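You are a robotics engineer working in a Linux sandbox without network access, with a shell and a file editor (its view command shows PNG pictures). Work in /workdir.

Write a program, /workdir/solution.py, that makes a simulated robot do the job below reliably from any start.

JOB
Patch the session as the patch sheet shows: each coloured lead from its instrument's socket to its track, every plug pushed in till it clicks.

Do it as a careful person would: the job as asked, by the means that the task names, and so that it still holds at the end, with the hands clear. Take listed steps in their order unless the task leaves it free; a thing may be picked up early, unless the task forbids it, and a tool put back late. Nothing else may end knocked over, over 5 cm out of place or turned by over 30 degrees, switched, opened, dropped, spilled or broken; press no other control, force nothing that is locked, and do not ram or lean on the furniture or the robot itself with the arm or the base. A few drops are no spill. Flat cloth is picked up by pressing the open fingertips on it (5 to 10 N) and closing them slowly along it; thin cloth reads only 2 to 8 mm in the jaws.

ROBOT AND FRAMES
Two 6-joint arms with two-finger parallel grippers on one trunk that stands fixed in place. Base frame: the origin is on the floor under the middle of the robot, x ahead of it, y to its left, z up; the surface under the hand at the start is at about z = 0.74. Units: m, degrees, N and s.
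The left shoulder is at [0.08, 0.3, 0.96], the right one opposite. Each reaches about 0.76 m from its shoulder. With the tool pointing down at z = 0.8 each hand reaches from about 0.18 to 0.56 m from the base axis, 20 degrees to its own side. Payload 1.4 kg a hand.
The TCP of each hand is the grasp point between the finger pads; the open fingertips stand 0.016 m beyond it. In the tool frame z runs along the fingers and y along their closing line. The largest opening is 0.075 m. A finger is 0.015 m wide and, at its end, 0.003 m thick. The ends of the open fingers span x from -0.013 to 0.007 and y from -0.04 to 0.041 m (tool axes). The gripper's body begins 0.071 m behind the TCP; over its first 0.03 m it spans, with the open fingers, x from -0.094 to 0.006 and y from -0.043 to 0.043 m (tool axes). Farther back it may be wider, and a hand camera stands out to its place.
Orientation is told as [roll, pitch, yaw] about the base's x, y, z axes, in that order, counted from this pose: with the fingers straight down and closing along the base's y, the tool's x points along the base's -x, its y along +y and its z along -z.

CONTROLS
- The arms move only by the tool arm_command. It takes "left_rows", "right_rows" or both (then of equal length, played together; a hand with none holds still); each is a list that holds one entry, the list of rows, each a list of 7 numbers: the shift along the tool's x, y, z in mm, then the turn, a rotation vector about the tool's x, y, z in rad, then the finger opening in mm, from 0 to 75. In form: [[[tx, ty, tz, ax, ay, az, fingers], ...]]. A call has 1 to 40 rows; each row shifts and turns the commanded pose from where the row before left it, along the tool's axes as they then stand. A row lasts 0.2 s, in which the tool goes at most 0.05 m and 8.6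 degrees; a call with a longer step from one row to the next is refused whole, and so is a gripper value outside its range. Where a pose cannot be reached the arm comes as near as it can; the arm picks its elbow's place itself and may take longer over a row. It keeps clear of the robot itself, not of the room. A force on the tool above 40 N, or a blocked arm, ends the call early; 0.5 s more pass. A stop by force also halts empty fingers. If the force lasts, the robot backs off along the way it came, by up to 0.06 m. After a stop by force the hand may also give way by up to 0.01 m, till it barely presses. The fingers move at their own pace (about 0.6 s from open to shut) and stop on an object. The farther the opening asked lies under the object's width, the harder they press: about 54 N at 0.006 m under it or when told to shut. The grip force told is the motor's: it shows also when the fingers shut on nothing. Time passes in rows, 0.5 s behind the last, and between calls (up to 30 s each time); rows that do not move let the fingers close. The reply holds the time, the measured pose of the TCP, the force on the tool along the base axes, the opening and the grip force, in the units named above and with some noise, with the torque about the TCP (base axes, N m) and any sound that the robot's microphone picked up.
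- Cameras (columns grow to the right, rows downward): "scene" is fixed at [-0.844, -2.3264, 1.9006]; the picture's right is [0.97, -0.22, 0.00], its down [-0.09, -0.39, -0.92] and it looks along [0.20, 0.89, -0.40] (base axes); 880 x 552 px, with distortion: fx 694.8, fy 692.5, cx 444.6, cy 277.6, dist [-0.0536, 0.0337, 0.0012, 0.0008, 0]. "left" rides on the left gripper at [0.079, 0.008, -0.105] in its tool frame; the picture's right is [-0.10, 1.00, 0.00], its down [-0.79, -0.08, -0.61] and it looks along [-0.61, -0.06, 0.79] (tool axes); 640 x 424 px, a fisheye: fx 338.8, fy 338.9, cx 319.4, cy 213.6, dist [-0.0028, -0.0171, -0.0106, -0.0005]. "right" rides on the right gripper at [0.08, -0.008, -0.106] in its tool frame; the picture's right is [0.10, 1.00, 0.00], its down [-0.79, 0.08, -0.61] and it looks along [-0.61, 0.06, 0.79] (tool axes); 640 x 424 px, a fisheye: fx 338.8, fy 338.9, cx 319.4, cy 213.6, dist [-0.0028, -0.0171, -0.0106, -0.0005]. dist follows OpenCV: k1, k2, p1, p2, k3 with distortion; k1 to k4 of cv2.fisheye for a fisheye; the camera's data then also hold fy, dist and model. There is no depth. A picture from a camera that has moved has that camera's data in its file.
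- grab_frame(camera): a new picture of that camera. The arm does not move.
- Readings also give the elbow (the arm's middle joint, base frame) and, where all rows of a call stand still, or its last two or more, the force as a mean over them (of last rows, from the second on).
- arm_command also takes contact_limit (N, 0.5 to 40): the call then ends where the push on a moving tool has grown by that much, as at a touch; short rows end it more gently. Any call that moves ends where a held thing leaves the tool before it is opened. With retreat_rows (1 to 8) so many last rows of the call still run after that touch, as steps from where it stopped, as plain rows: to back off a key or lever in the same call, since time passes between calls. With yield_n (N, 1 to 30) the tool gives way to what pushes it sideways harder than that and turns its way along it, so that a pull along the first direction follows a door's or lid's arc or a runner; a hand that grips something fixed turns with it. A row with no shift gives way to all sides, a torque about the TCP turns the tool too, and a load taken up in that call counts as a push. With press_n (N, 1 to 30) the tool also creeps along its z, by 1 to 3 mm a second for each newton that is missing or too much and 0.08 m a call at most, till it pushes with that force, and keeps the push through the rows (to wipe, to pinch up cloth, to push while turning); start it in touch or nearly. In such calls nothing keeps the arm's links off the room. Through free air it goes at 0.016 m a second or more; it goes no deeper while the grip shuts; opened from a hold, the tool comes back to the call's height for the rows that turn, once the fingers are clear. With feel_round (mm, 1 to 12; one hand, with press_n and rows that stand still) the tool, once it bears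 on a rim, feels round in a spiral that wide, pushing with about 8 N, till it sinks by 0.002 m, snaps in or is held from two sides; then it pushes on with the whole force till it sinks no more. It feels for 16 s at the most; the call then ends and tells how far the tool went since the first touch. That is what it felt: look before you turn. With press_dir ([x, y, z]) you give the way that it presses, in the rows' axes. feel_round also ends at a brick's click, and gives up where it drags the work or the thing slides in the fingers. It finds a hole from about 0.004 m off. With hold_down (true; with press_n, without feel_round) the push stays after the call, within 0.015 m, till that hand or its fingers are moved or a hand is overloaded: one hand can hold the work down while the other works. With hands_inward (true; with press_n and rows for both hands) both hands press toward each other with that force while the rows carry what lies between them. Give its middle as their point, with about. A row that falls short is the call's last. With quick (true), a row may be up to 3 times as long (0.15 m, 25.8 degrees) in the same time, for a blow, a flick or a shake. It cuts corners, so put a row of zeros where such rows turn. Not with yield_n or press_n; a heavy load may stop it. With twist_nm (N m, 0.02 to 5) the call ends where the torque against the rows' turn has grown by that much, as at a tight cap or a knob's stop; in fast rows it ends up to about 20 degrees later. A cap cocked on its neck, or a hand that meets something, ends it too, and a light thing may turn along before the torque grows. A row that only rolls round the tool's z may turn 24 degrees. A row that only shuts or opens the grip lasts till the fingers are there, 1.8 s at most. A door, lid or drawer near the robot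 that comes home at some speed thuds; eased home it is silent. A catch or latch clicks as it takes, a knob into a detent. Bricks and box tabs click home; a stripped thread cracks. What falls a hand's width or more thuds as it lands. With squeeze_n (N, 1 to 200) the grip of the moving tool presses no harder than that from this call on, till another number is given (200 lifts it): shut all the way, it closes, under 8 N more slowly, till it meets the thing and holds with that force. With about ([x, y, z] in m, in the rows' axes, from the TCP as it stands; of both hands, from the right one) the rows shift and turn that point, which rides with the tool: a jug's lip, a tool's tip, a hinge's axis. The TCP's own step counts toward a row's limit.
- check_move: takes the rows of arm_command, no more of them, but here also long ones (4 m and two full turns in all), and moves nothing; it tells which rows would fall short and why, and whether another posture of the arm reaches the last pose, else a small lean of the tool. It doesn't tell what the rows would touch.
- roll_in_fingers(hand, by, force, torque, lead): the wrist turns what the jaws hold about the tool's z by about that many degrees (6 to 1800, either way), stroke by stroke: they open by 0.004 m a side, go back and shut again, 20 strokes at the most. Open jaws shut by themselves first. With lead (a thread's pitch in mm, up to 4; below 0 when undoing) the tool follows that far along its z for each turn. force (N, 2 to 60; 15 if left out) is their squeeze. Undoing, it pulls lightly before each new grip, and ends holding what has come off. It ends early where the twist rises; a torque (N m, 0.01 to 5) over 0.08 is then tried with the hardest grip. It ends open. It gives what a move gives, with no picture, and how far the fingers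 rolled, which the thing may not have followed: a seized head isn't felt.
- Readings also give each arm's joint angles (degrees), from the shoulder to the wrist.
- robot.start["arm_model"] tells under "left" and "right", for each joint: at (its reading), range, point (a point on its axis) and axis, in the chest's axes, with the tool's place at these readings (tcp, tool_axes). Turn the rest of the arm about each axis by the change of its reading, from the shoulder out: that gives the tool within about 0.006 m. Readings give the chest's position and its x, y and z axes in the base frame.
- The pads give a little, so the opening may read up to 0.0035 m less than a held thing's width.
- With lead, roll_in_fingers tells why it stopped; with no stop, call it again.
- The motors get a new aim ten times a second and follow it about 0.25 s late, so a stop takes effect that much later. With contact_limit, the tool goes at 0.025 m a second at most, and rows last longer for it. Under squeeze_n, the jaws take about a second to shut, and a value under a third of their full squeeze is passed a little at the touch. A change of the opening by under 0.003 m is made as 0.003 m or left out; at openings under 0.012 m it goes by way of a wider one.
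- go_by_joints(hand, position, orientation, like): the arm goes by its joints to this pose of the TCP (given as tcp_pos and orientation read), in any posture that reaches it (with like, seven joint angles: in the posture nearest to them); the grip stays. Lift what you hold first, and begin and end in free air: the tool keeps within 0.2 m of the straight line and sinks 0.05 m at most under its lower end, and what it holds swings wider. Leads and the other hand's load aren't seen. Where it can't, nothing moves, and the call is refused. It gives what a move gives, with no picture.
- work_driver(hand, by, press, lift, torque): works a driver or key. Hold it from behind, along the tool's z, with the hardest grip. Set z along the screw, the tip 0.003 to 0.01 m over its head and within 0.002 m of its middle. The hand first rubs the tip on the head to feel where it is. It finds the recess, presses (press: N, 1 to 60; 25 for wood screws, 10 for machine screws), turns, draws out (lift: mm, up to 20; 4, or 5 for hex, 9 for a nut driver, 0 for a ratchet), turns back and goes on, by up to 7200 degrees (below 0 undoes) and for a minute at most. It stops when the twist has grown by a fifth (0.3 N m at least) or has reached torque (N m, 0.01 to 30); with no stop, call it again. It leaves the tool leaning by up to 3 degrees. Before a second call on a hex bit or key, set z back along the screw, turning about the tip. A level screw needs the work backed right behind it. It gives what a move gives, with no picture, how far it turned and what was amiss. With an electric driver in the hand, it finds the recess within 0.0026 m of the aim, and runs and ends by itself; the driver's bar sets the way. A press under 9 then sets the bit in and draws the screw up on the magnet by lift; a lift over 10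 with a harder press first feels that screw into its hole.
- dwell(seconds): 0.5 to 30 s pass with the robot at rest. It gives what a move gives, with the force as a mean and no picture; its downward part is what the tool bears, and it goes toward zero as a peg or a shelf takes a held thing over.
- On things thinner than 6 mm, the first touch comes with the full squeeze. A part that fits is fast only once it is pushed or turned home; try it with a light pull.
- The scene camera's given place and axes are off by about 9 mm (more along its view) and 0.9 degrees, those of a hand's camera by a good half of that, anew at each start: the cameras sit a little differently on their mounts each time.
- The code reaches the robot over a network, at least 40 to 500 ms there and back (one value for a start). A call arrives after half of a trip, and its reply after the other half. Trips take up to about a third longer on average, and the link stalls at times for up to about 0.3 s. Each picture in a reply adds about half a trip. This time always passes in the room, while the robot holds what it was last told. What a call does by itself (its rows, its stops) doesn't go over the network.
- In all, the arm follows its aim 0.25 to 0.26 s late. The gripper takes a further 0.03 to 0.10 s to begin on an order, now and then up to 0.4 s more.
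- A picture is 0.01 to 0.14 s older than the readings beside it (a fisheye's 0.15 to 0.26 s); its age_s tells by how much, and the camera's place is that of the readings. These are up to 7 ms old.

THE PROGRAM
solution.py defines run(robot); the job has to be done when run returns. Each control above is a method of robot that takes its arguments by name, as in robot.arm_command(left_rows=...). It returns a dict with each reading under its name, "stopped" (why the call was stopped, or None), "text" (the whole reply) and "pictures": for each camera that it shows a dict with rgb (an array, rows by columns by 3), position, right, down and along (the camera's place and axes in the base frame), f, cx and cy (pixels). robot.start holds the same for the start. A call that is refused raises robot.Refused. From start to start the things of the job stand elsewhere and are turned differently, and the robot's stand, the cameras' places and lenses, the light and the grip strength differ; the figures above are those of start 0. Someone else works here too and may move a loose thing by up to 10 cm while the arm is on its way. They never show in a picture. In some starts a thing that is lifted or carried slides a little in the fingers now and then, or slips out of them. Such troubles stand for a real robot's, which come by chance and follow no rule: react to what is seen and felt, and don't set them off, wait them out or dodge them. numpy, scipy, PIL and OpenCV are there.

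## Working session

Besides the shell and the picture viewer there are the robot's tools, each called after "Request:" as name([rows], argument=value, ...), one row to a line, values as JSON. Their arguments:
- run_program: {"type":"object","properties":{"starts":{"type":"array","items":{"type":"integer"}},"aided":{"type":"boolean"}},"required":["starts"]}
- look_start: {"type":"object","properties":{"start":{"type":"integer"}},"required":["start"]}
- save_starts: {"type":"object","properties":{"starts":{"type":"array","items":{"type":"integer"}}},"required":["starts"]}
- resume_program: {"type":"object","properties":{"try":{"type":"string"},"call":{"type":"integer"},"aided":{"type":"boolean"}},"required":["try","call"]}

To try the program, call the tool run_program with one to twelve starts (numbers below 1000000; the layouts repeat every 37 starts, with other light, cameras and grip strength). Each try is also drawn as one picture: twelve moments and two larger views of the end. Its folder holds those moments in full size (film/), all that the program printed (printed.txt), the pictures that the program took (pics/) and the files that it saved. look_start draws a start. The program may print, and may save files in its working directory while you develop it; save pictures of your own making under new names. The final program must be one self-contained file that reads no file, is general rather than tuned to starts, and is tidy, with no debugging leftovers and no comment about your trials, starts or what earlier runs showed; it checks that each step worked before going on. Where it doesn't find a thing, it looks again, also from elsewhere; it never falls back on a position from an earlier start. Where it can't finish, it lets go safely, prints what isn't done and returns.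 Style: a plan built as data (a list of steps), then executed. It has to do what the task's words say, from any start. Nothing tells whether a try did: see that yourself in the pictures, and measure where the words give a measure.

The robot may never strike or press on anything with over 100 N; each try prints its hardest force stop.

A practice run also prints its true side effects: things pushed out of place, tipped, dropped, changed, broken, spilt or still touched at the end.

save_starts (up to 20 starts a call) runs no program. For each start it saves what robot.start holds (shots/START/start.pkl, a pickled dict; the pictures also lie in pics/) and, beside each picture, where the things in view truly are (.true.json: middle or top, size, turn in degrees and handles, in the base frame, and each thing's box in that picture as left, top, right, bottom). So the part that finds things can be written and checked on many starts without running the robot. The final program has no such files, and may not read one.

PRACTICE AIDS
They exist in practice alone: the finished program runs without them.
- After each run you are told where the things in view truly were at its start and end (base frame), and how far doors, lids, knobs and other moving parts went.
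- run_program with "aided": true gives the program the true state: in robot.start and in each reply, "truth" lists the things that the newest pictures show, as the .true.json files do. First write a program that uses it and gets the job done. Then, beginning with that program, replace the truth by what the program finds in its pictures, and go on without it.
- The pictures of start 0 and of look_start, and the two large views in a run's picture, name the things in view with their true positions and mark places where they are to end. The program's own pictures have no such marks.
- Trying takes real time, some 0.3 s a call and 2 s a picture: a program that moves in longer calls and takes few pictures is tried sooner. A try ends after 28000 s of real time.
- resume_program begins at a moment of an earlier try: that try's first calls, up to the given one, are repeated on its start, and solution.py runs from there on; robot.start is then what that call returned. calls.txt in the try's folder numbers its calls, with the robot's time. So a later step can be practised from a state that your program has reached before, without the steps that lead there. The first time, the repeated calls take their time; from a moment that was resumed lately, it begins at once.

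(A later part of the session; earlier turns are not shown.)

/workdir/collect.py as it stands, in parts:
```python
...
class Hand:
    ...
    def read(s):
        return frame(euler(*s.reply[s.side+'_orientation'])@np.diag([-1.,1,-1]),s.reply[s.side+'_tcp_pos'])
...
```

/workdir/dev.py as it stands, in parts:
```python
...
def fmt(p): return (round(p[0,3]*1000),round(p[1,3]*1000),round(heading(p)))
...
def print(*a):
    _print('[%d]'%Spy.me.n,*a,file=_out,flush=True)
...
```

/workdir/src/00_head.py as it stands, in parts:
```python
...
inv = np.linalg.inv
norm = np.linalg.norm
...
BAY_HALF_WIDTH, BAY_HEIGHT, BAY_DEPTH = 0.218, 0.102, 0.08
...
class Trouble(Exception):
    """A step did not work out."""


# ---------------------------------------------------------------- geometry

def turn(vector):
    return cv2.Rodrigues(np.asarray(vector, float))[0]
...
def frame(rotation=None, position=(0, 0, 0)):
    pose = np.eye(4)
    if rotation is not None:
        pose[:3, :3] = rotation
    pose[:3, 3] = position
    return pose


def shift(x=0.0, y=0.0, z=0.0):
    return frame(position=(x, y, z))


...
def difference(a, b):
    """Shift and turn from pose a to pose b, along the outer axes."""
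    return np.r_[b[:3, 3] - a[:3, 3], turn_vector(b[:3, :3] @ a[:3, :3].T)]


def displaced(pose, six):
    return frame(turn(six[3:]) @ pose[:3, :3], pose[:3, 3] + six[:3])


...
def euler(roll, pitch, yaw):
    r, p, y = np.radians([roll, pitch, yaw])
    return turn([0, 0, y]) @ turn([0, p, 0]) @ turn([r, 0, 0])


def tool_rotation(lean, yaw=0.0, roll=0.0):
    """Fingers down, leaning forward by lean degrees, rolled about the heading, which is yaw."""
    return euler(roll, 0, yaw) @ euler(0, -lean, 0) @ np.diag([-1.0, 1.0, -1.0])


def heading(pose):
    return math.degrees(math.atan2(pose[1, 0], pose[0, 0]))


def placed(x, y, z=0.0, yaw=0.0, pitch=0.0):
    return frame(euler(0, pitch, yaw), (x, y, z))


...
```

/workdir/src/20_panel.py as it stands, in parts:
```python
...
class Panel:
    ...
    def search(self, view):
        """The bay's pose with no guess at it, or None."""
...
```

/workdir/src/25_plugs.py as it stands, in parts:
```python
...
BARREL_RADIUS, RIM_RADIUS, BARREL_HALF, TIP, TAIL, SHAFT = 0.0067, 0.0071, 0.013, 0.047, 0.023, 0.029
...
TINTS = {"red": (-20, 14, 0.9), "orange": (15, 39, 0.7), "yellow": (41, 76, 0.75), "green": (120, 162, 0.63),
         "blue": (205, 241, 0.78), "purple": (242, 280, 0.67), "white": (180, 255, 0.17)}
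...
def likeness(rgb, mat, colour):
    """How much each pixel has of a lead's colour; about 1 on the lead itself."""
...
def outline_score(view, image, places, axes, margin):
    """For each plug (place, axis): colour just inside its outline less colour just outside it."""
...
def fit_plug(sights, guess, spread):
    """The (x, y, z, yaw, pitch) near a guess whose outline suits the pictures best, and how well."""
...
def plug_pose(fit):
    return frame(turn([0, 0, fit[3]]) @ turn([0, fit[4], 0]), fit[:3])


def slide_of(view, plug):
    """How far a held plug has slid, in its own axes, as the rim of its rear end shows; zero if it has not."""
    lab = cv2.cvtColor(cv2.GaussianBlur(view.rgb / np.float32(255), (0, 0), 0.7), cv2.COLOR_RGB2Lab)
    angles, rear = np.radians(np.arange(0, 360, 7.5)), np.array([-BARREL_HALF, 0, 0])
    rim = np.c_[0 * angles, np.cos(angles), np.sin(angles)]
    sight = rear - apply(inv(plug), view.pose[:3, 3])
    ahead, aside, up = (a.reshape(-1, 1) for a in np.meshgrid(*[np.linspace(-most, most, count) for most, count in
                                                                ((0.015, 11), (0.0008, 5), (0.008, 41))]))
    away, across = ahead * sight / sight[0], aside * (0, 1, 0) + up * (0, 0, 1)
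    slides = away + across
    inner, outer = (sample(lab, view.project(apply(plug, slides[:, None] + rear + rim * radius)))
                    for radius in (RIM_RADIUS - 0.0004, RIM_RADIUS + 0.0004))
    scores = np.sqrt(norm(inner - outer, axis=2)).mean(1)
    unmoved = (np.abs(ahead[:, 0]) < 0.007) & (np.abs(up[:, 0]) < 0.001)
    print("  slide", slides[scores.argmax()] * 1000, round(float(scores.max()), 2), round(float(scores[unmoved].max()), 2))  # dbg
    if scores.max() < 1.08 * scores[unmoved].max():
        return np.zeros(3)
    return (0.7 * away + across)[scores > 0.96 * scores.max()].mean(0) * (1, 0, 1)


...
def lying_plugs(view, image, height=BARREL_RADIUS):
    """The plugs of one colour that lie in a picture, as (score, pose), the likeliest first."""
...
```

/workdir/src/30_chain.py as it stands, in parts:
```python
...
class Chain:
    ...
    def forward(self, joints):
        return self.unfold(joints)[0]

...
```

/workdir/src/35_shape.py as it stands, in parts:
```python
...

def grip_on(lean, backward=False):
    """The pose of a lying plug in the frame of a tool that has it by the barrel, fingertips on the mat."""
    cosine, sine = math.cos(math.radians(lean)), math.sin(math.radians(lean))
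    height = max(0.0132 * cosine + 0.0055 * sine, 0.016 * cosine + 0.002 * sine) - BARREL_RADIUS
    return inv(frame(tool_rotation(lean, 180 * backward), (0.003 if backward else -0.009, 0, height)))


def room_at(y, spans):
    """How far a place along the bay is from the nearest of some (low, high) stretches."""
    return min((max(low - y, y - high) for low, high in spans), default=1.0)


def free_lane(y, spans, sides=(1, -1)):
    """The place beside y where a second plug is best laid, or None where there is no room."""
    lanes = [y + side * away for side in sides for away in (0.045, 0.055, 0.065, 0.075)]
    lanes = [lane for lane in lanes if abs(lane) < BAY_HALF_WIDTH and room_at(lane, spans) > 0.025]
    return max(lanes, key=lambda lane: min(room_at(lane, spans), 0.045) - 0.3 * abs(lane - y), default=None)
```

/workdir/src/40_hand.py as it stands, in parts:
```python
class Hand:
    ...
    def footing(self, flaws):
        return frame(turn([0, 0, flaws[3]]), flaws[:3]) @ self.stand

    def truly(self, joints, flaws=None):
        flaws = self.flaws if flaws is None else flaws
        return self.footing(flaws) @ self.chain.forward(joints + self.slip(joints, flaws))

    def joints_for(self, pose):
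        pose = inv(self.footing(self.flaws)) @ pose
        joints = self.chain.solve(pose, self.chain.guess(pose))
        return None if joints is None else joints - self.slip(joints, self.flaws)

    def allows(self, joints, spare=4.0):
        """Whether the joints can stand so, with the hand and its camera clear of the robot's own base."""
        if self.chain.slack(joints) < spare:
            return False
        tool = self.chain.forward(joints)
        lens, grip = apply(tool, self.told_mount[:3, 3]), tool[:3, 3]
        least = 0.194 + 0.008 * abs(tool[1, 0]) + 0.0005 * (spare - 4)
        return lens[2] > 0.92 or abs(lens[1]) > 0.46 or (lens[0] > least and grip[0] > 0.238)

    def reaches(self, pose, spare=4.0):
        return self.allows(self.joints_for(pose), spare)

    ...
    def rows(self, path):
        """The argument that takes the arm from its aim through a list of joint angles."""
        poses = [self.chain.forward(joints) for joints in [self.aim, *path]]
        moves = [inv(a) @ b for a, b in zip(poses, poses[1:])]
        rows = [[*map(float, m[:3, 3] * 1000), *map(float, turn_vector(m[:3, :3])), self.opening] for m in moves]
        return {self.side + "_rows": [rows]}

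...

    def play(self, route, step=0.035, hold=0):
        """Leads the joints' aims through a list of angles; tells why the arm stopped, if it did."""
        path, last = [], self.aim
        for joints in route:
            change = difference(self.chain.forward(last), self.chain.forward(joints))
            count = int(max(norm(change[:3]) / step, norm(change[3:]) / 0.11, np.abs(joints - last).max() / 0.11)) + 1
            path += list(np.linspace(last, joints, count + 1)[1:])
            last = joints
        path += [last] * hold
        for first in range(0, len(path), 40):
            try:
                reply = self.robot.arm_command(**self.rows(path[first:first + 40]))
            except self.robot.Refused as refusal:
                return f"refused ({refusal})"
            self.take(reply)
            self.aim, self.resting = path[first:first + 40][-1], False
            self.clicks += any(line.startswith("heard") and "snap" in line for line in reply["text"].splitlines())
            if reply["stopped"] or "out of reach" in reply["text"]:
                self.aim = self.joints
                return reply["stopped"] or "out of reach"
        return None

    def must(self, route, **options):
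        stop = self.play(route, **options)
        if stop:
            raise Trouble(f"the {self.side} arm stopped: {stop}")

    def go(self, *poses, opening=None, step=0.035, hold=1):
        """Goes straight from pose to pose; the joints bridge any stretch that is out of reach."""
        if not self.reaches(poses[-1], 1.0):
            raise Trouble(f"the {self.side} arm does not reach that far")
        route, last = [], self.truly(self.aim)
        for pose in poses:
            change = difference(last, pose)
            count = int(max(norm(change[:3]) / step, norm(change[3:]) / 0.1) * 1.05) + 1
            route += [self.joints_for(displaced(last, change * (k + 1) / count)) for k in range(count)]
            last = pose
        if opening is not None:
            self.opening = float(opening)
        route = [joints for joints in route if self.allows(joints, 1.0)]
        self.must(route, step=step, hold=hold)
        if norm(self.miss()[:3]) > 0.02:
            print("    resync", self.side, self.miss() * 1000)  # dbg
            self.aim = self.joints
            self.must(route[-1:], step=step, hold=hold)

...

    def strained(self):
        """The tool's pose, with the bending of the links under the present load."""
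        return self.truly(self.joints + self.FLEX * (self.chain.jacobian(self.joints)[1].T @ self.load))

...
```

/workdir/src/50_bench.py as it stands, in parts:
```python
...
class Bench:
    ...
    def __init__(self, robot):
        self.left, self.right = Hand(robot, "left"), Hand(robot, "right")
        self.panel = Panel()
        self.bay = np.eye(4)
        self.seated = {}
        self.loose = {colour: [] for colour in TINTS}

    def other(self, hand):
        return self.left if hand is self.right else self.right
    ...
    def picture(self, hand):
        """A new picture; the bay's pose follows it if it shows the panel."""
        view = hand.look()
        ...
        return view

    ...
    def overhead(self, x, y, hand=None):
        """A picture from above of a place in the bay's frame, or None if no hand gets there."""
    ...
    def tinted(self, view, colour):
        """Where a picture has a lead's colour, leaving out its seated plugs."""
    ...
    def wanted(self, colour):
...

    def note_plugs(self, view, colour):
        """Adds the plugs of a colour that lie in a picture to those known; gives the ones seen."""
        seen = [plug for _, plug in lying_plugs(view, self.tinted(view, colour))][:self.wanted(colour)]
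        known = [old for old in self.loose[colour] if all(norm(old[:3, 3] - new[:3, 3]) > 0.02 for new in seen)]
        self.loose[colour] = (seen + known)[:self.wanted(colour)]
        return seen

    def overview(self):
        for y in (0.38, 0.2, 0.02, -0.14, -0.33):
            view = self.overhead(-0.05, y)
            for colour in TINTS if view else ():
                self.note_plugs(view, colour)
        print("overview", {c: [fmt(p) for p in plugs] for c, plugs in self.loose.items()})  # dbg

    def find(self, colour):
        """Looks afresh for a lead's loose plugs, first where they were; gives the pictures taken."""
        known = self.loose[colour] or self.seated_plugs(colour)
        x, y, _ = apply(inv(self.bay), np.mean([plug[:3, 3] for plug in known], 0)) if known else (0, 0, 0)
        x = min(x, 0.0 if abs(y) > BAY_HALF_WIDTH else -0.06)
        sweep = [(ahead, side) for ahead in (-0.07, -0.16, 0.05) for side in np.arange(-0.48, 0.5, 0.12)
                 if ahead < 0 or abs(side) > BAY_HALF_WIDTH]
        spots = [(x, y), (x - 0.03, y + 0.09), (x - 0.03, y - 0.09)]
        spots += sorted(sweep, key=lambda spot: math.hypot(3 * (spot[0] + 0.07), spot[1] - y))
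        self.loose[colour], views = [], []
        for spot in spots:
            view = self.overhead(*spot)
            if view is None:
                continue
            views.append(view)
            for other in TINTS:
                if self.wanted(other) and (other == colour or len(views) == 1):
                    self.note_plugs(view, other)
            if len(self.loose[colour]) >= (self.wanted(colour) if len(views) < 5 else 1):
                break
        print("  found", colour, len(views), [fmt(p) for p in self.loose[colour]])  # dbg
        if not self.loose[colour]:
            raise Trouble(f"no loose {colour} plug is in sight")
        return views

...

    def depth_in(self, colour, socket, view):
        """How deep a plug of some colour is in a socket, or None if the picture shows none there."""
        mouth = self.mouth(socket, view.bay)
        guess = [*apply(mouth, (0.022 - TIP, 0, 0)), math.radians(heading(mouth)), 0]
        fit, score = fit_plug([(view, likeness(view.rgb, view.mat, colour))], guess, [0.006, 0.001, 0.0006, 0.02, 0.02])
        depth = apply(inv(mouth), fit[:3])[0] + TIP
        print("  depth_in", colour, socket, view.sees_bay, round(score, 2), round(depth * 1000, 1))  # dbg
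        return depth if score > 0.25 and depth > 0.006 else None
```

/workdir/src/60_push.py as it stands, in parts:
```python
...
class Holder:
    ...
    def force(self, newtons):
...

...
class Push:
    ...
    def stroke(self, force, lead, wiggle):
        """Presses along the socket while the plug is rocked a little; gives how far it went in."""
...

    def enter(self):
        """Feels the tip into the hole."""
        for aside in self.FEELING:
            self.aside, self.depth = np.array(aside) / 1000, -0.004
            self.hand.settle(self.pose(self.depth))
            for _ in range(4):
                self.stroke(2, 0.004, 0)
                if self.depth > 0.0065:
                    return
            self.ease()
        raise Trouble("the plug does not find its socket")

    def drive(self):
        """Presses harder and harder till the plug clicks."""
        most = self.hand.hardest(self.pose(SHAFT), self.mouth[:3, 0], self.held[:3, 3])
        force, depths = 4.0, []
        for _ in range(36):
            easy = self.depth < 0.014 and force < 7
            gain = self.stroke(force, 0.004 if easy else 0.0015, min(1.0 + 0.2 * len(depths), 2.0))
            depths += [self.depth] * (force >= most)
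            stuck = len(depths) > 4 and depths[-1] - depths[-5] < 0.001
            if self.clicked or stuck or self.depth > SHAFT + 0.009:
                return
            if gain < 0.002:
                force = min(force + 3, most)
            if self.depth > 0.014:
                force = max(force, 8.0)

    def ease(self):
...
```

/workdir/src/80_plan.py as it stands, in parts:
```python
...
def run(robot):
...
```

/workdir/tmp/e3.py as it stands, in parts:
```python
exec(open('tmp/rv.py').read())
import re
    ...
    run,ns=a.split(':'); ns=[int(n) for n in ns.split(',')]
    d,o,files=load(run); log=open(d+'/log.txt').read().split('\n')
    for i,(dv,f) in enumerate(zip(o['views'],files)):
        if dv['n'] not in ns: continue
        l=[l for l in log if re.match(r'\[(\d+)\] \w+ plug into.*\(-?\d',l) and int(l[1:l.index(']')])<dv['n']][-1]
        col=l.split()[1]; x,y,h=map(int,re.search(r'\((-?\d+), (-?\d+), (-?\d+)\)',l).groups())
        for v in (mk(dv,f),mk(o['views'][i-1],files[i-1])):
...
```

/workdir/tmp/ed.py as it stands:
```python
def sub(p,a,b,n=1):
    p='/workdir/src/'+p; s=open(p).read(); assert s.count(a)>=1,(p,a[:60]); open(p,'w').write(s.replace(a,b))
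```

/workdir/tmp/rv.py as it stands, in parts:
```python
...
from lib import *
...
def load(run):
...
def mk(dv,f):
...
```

View /workdir/tmp/o.png

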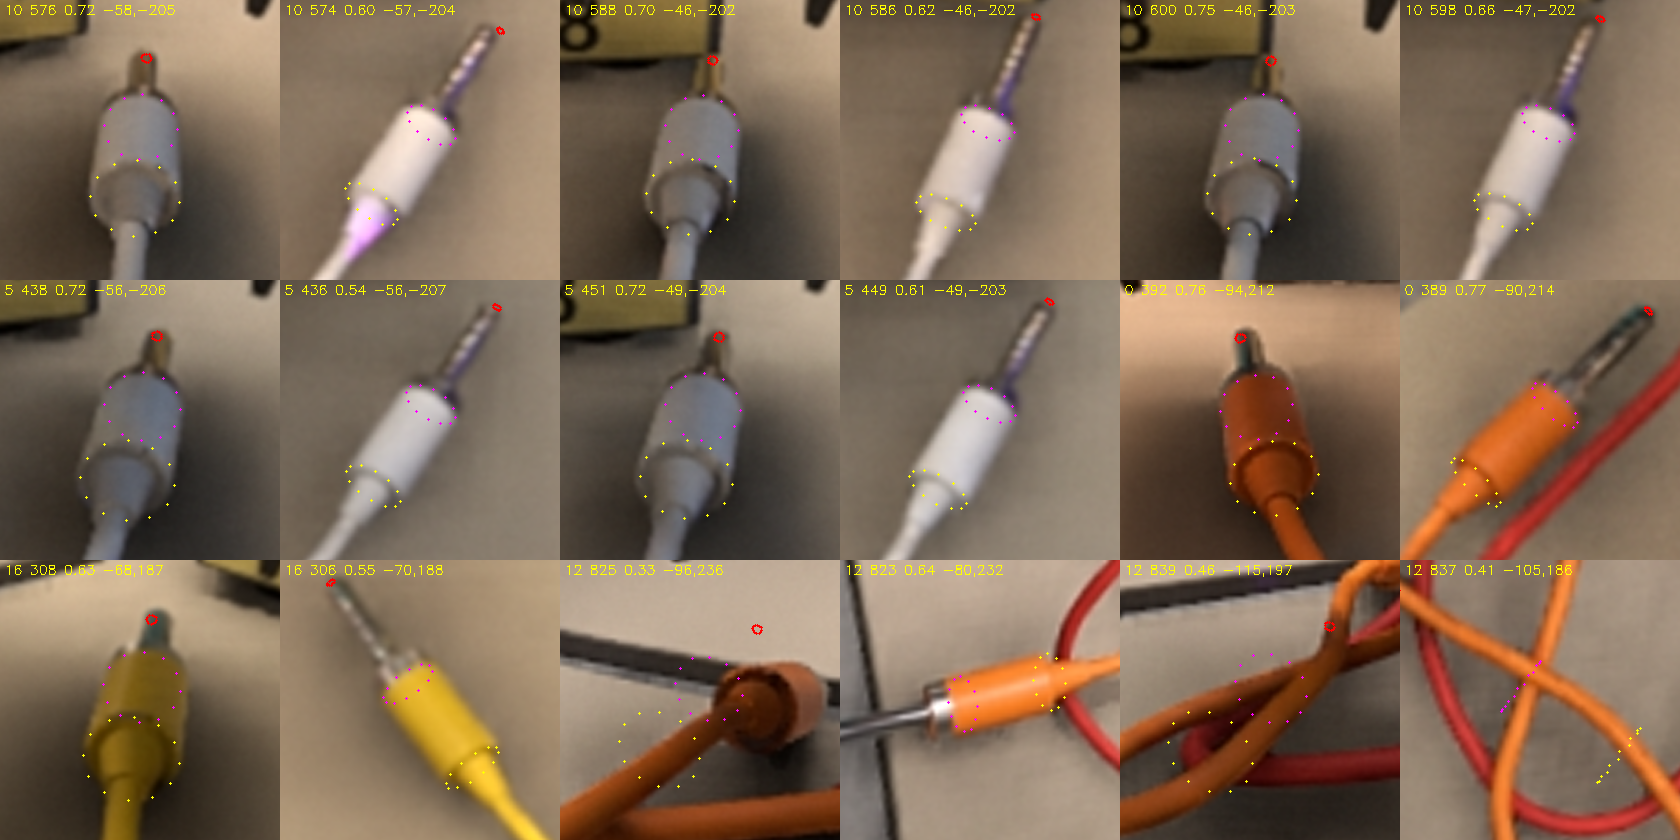

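```bash
cd /workdir && cp -r src src_v21 && cat > tmp/p1.py <<'E'
exec(open('/workdir/tmp/ed.py').read())
H='40_hand.py'
sub(H,"least = 0.194 + 0.008 * abs(tool[1, 0]) + 0.0005 * (spare - 4)","least = 0.193 + 0.008 * abs(tool[1, 0]) + 0.0013 * spare")
sub(H,"def play(self, route, step=0.035, hold=0):","def play(self, route, step=0.035, hold=0, **options):")
sub(H,"reply = self.robot.arm_command(**self.rows(path[first:first + 40]))","reply = self.robot.arm_command(**self.rows(path[first:first + 40]), **options)")
s=open('/workdir/src/'+H).read()
a=s.index("    def go(self"); b=s.index("    def strained(")
s=s[:a]+'''    def route(self, poses, step):
        """Joint angles along straight lines from pose to pose; the joints bridge any stretch that is out of reach."""
        if not self.reaches(poses[-1], 1.0):
            raise Trouble(f"the {self.side} arm does not reach that far")
        route, last = [], self.truly(self.aim)
        for pose in poses:
            change = difference(last, pose)
            count = int(max(norm(change[:3]) / step, norm(change[3:]) / 0.1) * 1.05) + 1
            route += [self.joints_for(displaced(last, change * (k + 1) / count)) for k in range(count)]
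            last = pose
        return [joints for joints in route if self.allows(joints, 1.0)]

    def go(self, *poses, opening=None, step=0.035, hold=1):
        route = self.route(poses, step)
        if opening is not None:
            self.opening = float(opening)
        self.must(route, step=step, hold=hold)

    def tug(self, poses, retreat):
        """Goes by short stretches, and so many of them back if something holds the hand; tells whether it got there."""
        route = [self.aim] + self.route(poses, 0.013)
        for first in range(1, len(route), 2):
            self.must(route[first:first + 2], hold=1)
            print("    tug", self.miss()[:3] * 1000, self.load[:3].round())  # dbg
            if norm(self.miss()[:3]) > 0.013:
                self.must(route[first::-1][:2 * retreat], hold=1)
                return False
        return True

    def travel(self, pose, opening=None, height=0.15):
        """Goes to a pose by a way that lies above the bay and the leads."""
        over = [shift(z=max(height - end[2, 3], 0)) @ end for end in (self.truly(self.aim), pose)]
        self.go(*over, pose, opening=opening)

    def withdraw(self, away):
        """Moves off by a shift, or by as much of it as the arm can."""
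        poses = [shift(*share * np.asarray(away)) @ self.truly(self.aim) for share in (1, 0.75, 0.5, 0.25)]
        for pose in [pose for pose in poses if self.reaches(pose, 1.0)][:1]:
            self.go(pose, step=0.012)

    def rest(self):
        if not self.resting:
            place = (0.30, 0.46 if self.side == "left" else -0.46, 1.02)
            self.travel(self.footing(self.flaws) @ frame(tool_rotation(20), place))
            self.resting = True
            if norm(self.miss()[:3]) > 0.012:
                print("    resync", self.side, self.miss() * 1000)  # dbg
                self.aim = self.joints

    def fingers(self, opening):
        self.opening = float(opening)
        self.play([], hold=3)

    def shut(self):
        """Closes the fingers slowly, and only then with their whole force."""
        self.opening = 0.0
        for _ in range(4):
            before = self.width
            self.play([], hold=3, squeeze_n=7)
            print("    shut", self.width, self.reply[self.side + "_gripper_force"], self.load[:3].round(), self.reply["time_s"])  # dbg
            if self.width < 0.0145 or self.width > before - 0.001:
                break
        self.play([], hold=3, squeeze_n=200)
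        print("    shut", self.width, self.reply[self.side + "_gripper_force"], self.load[:3].round(), self.reply["time_s"])  # dbg

    def miss(self):
        return difference(self.chain.forward(self.aim), self.read)

    def tremble(self, joints, size=1.0, rows=8):
        """Aims that swing about the joint angles less and less, so that friction lets the arm come to them."""
        swing = np.radians([0.4, 0.4, 0.4, 1.0, 1.0, 1.0]) * size
        middles = np.broadcast_to(joints, (rows + 1, 6))
        aims = [middle + swing * (1 - k / rows) * (-1) ** k for k, middle in enumerate(middles)]
        return [aim if self.allows(aim, 1.0) else middle for aim, middle in zip(aims, middles)]

    def settle(self, pose):
        """Comes to a pose in free air as exactly as the arm can."""
        joints = self.route([pose], 1.0)[-1]
        for _ in range(3):
            self.must(self.tremble(joints, 1.3), step=0.02, hold=1)
            miss = self.miss()
            print("    settle", self.side, miss[:3] * 1000, np.degrees(miss[3:]))  # dbg
            if norm(miss[:3]) < 0.0022 and norm(miss[3:]) < 0.012:
                return
            if norm(miss[:3]) > 0.016:
                raise Trouble(f"something holds the {self.side} hand back")
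            self.aim = self.joints

    def creep(self, pose):
        """Comes very slowly to a near pose where the hand may touch something."""
        joints = self.route([pose], 1.0)[-1]
        self.must(self.tremble([*np.linspace(self.aim, joints, 11), joints, joints], 0.9, 12), hold=1)
        print("    creep", self.miss()[:3] * 1000, self.load[:3].round())  # dbg

'''+s[b:]
open('/workdir/src/'+H,'w').write(s)

S='35_shape.py'
sub(S,'''def grip_on(lean, backward=False):
    """The pose of a lying plug in the frame of a tool that has it by the barrel, fingertips on the mat."""
    cosine, sine = math.cos(math.radians(lean)), math.sin(math.radians(lean))
    height = max(0.0132 * cosine + 0.0055 * sine, 0.016 * cosine + 0.002 * sine) - BARREL_RADIUS
    return inv(frame(tool_rotation(lean, 180 * backward), (0.003 if backward else -0.009, 0, height)))
''','''def grip_on(lean, backward=False, roll=0.0, behind=0.0):
    """The pose of a lying plug in the frame of a tool that has it by the barrel, or so far behind, tips on the mat."""
    cosine, sine = math.cos(math.radians(lean)), math.sin(math.radians(lean))
    height = max(0.0132 * cosine + 0.0055 * sine, 0.016 * cosine + 0.002 * sine) - BARREL_RADIUS + 0.00022 * abs(roll)
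    tool = frame(tool_rotation(lean, 180 * backward), ((0.003 if backward else -0.009) - behind, 0, height))
    return inv(frame(euler(roll, 0, 0)) @ tool)
''')
sub(S,"lanes = [lane for lane in lanes if abs(lane) < BAY_HALF_WIDTH and room_at(lane, spans) > 0.025]","lanes = [lane for lane in lanes if abs(lane) < 0.23 and room_at(lane, spans) > 0.028]")

P='60_push.py'
sub(P,'''    def enter(self):
        """Feels the tip into the hole."""
        for aside in self.FEELING:
            self.aside, self.depth = np.array(aside) / 1000, -0.004
            self.hand.settle(self.pose(self.depth))
            for _ in range(4):
                self.stroke(2, 0.004, 0)
                if self.depth > 0.0065:
                    return
            self.ease()
''','''    def enter(self):
        """Feels the tip into the hole; tells whether it went in without a hitch."""
        hitches = 0
        for aside in self.FEELING:
            self.aside, self.depth, stalls = np.array(aside) / 1000, -0.005, 0
            self.hand.settle(self.pose(self.depth))
            while stalls < (2 if self.depth < 0.002 else 4):
                stalls += self.stroke(2 + stalls * (self.depth > 0.002), 0.004, 0.5 * (stalls > 0)) < 0.001
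                if self.depth > 0.0065:
                    return hitches + stalls == 0
            hitches += stalls
            self.ease()
''')
sub(P,"self.depth > SHAFT + 0.009","self.depth > SHAFT + 0.008")

B='50_bench.py'
s=open('/workdir/src/'+B).read()
a=s.index("    def note_plugs("); b=s.index("    def overview(")
s=s[:a]+'''    def note_plugs(self, view, colour):
        """Adds the plugs of a colour that lie in a picture to those known."""
        seen = [plug for _, plug in self.plugs_in(view, colour)][:self.wanted(colour)]
        self.loose[colour] = distinct(seen + self.loose[colour])[:self.wanted(colour)]

    def plugs_in(self, view, colour):
        found = lying_plugs(view, self.tinted(view, colour))
        return [(score - 0.2 * sum(norm(plug[:3, 3] - place) < 0.015 for place in self.phantoms), plug)
                for score, plug in found]

'''+s[b:]
a=s.index("        self.loose[colour], views = [], []"); b=s.index("    def depth_in(")
s=s[:a]+'''        found, views = [], []
        for spot in spots:
            view = self.overhead(*spot)
            if view is None:
                continue
            views.append(view)
            for other in TINTS if len(views) == 1 else ():
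                if self.wanted(other) and other != colour:
                    self.note_plugs(view, other)
            found = sorted(found + self.plugs_in(view, colour), key=lambda item: -item[0])
            sure = distinct([plug for score, plug in found if score > (0.48 if len(views) < 3 else 0.35)])
            self.loose[colour] = sure[:self.wanted(colour)]
            if len(sure) >= (self.wanted(colour) if len(views) < 5 else 1):
                break
        print("  found", colour, len(views), [fmt(p) for p in self.loose[colour]], [round(float(s), 2) for s, _ in found])  # dbg
        if not views or not self.loose[colour]:
            raise Hopeless(f"no loose {colour} plug is in sight")
        return views

    def examine(self, hand, colour, plug, views):
        """A plug's exact pose, from a close picture; the earlier ones tell whether it lies flat on the mat."""
        view = self.picture(hand)
        sights = [(v, self.tinted(v, colour)) for v in views]
        above = max(sights, key=lambda sight: outline_score(*sight, plug[None, :3, 3], plug[None, :3, 0], 0.002)[0])
        pose = locate_plug((view, self.tinted(view, colour)), above, plug)
        if pose is None:
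            self.phantoms.append(plug[:3, 3])
            raise Trouble(f"the {colour} plug is not where it was")
        return pose

'''+s[b:]
s=s.replace("        self.loose = {colour: [] for colour in TINTS}\n","        self.loose = {colour: [] for colour in TINTS}\n        self.phantoms = []\n")
open('/workdir/src/'+B,'w').write(s)

sub('00_head.py','''    """A step did not work out."""
''','''    """A step did not work out."""


class Hopeless(Trouble):
    """A step cannot be done as things lie."""
''')
sub('25_plugs.py','''def slide_of(view, plug):''','''def distinct(plugs):
    """The plugs without those that only repeat an earlier one."""
    return [plug for k, plug in enumerate(plugs) if all(norm(plug[:3, 3] - other[:3, 3]) > 0.014 for other in plugs[:k])]


def locate_plug(close, above, plug):
    """The pose that suits a close sight and the one from above in which the plug seemed to lie on the mat, or None."""
    place, yaw = plug[:3, 3], math.radians(heading(plug))
    flat, score = fit_plug([close, above], [*place, yaw, 0], [0.004, 0.004, 0.004, 0.1, 0])
    ray = above[0].pose[:3, 3] - place
    raised, best = max((fit_plug([close, above], [*(place + ray * up / ray[2]), yaw, pitch], [0.005] * 3 + [0.15, 0.2])
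                        for up, pitch in itertools.product((0, 0.012, 0.024, 0.04, 0.06), (-0.25, 0.25))),
                       key=lambda fit: fit[1])
    print("  examine", round(score, 2), (flat[:3] - place) * 1000, "raised", round(best, 2), (raised[:3] - place) * 1000, np.degrees(raised[3:]))  # dbg
    if max(score, best) < 0.33:
        return None
    if best > score + 0.08:
        return plug_pose(raised)
    if -0.0055 < flat[2] - place[2] < 0.003:
        flat[2] = place[2]
    return plug_pose(fit_plug([close], flat, [0.003, 0.003, 0, 0.07, 0])[0])


def slide_of(view, plug):''')
E
python3 tmp/p1.py && cat > tmp/e4.py <<'E'
exec(open('tmp/rv.py').read())
import re
from multiprocessing import Pool
def job(run):
    global print
    d,o,files=load(run); log=open(d+'/log.txt').read().split('\n'); out=[]
    for i,(dv,f) in enumerate(zip(o['views'],files)):
        if not dv['tag'].startswith('examine'): continue
        l=[l for l in log if re.match(r'\[(\d+)\] \w+ plug into.*\(-?\d',l) and int(l[1:l.index(']')])<dv['n']][-1]
        col=l.split()[1]; x,y,h=map(int,re.search(r'\((-?\d+), (-?\d+), (-?\d+)\)',l).groups())
        plug=placed(x/1e3,y/1e3,0.0067,h)
        v=mk(dv,f); u=mk(o['views'][i-1],files[i-1])
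        import lib; rec=[]; lib.print=lambda *a: rec.append(a)
        p=locate_plug((v,likeness(v.rgb,v.mat,col)),(u,likeness(u.rgb,u.mat,col)),plug)
        a=rec[0]; out.append((run[9:],dv['n'],col,a[1],a[2],a[4],a[5],a[6]))
    return out
R=sum(Pool(4).map(job,['021_start%d'%s for s in (0,3,5,16,10,12,22)]),[])
R=[r for r in R]
print(len(R),'flat score pct',np.percentile([r[3] for r in R],[2,10,50,90]).round(2).tolist(),'gain',np.percentile([r[5]-r[3] for r in R],[50,90,97]).round(3).tolist(),'z',np.percentile([r[4][2] for r in R],[2,10,50,90,98]))
for r in R:
    if r[5]-r[3]>0.04 or r[3]<0.5 or not -4<r[4][2]<2.5: print(*r)
E
nproc; time python3 tmp/e4.py
```

```text
2
151 flat score pct [0.49, 0.53, 0.64, 0.75] gain [0.02, 0.04, 0.065] z [-2.9 -2.1 -0.4  0.8  2.6]
0 131 blue 0.41 [ 0.1 -2.2 -2.1] 0.46 [-5.6  0.7 10.2] [-4.4 19. ]
0 392 orange 0.52 [ 0.1 -0.4 -0.7] 0.57 [-0.6 -1.4  1.8] [ 9.9 15.6]
0 517 purple 0.49 [-1.   2.3 -0.8] 0.51 [-0.4  2.5 -1.3] [-0.6 -3. ]
0 552 purple 0.69 [ 0.2  0.7 -0.7] 0.74 [ 0.5  0.4 -1.1] [-48.5  -5.2]
3 326 yellow 0.53 [ 0.4 -0.  -0.9] 0.58 [ 0.8 -0.  -1. ] [39. -5.]
3 640 purple 0.67 [-0.9  0.2  2.6] 0.74 [-0.7 -0.   2.3] [-52.1  -5.3]
5 451 white 0.65 [-0.5  0.1  0.1] 0.69 [-1.1 -0.1  1.5] [-20.4   7.6]
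5 588 purple 0.69 [0.  0.6 0.3] 0.74 [ 0.5  0.4 -0.7] [-47.8  -5.4]
16 308 yellow 0.51 [ 1.5 -1.1 -1.1] 0.55 [ 1.7 -1.3 -1.6] [ 31.2 -10.6]
16 616 purple 0.59 [0.6 1.2 0.8] 0.66 [ 1.4  0.4 -0.2] [-52.3  -5.4]
10 280 yellow 0.58 [ 0.2 -1.4  0.2] 0.62 [ 0.3 -1.3  0.1] [-4.9 -4.5]
10 312 yellow 0.5 [ 1.3 -0.5 -0.8] 0.54 [ 1.3 -0.4 -0.5] [38.6 -4.5]
10 527 white 0.67 [-3.8  0.1  6. ] 0.67 [-4.4  0.   6.7] [-0.3  0.5]
10 540 white 0.67 [-1.9  0.2  2.6] 0.67 [-1.8  0.2  2.3] [-1.5 -1.5]
10 576 white 0.61 [-1.5 -0.3  1.1] 0.66 [-1.8 -0.2  3.7] [-27.6  14.5]
10 766 purple 0.63 [ 0.5 -0.5 -1. ] 0.67 [ 1.3 -0.5 -1.6] [-2.8 -4. ]
12 486 orange 0.76 [ 0.3  0.3 -0.7] 0.8 [ 0.4  0.3 -0.8] [-35.9  -4.6]
12 825 orange 0.5 [-3.4  4.6  6.8] 0.59 [-2.9  4.7  5.7] [87.8 19.4]
12 839 orange 0.37 [-4.9  2.8 11.7] 0.42 [-5.9  2.6 12.9] [44.4  9. ]
22 174 green 0.51 [ 3.4 -2.8 -6.2] 0.55 [ 9.7 -5.8 -5.4] [154.3 -23.6]
22 247 blue 0.43 [ 3.2 -1.5 -7.5] 0.51 [ 2.2 -1.2 -8. ] [-5.5 21.3]
22 567 orange 0.75 [ 1.   0.5 -1.5] 0.8 [ 1.8  0.3 -2.7] [-0.4 -7.2]
22 577 orange 0.75 [ 0.5  0.4 -1.6] 0.81 [ 1.3  0.4 -2.8] [-0.1 -7. ]
22 608 orange 0.75 [ 0.7  0.6 -1.3] 0.79 [ 1.3  0.6 -2.3] [-0.2 -5.5]
22 619 orange 0.76 [ 1.2  0.1 -2.1] 0.8 [ 1.5  0.1 -2.4] [-0.9 -4. ]
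22 629 orange 0.74 [ 1.2  0.3 -1.4] 0.79 [ 1.8  0.2 -2.5] [-0.2 -6.9]
22 766 purple 0.55 [1.3 1.  0.1] 0.63 [ 2.5  0.3 -0.9] [-48.4  -6.5]
real	0m57.389s
user	1m43.172s
sys	0m1.239s
```

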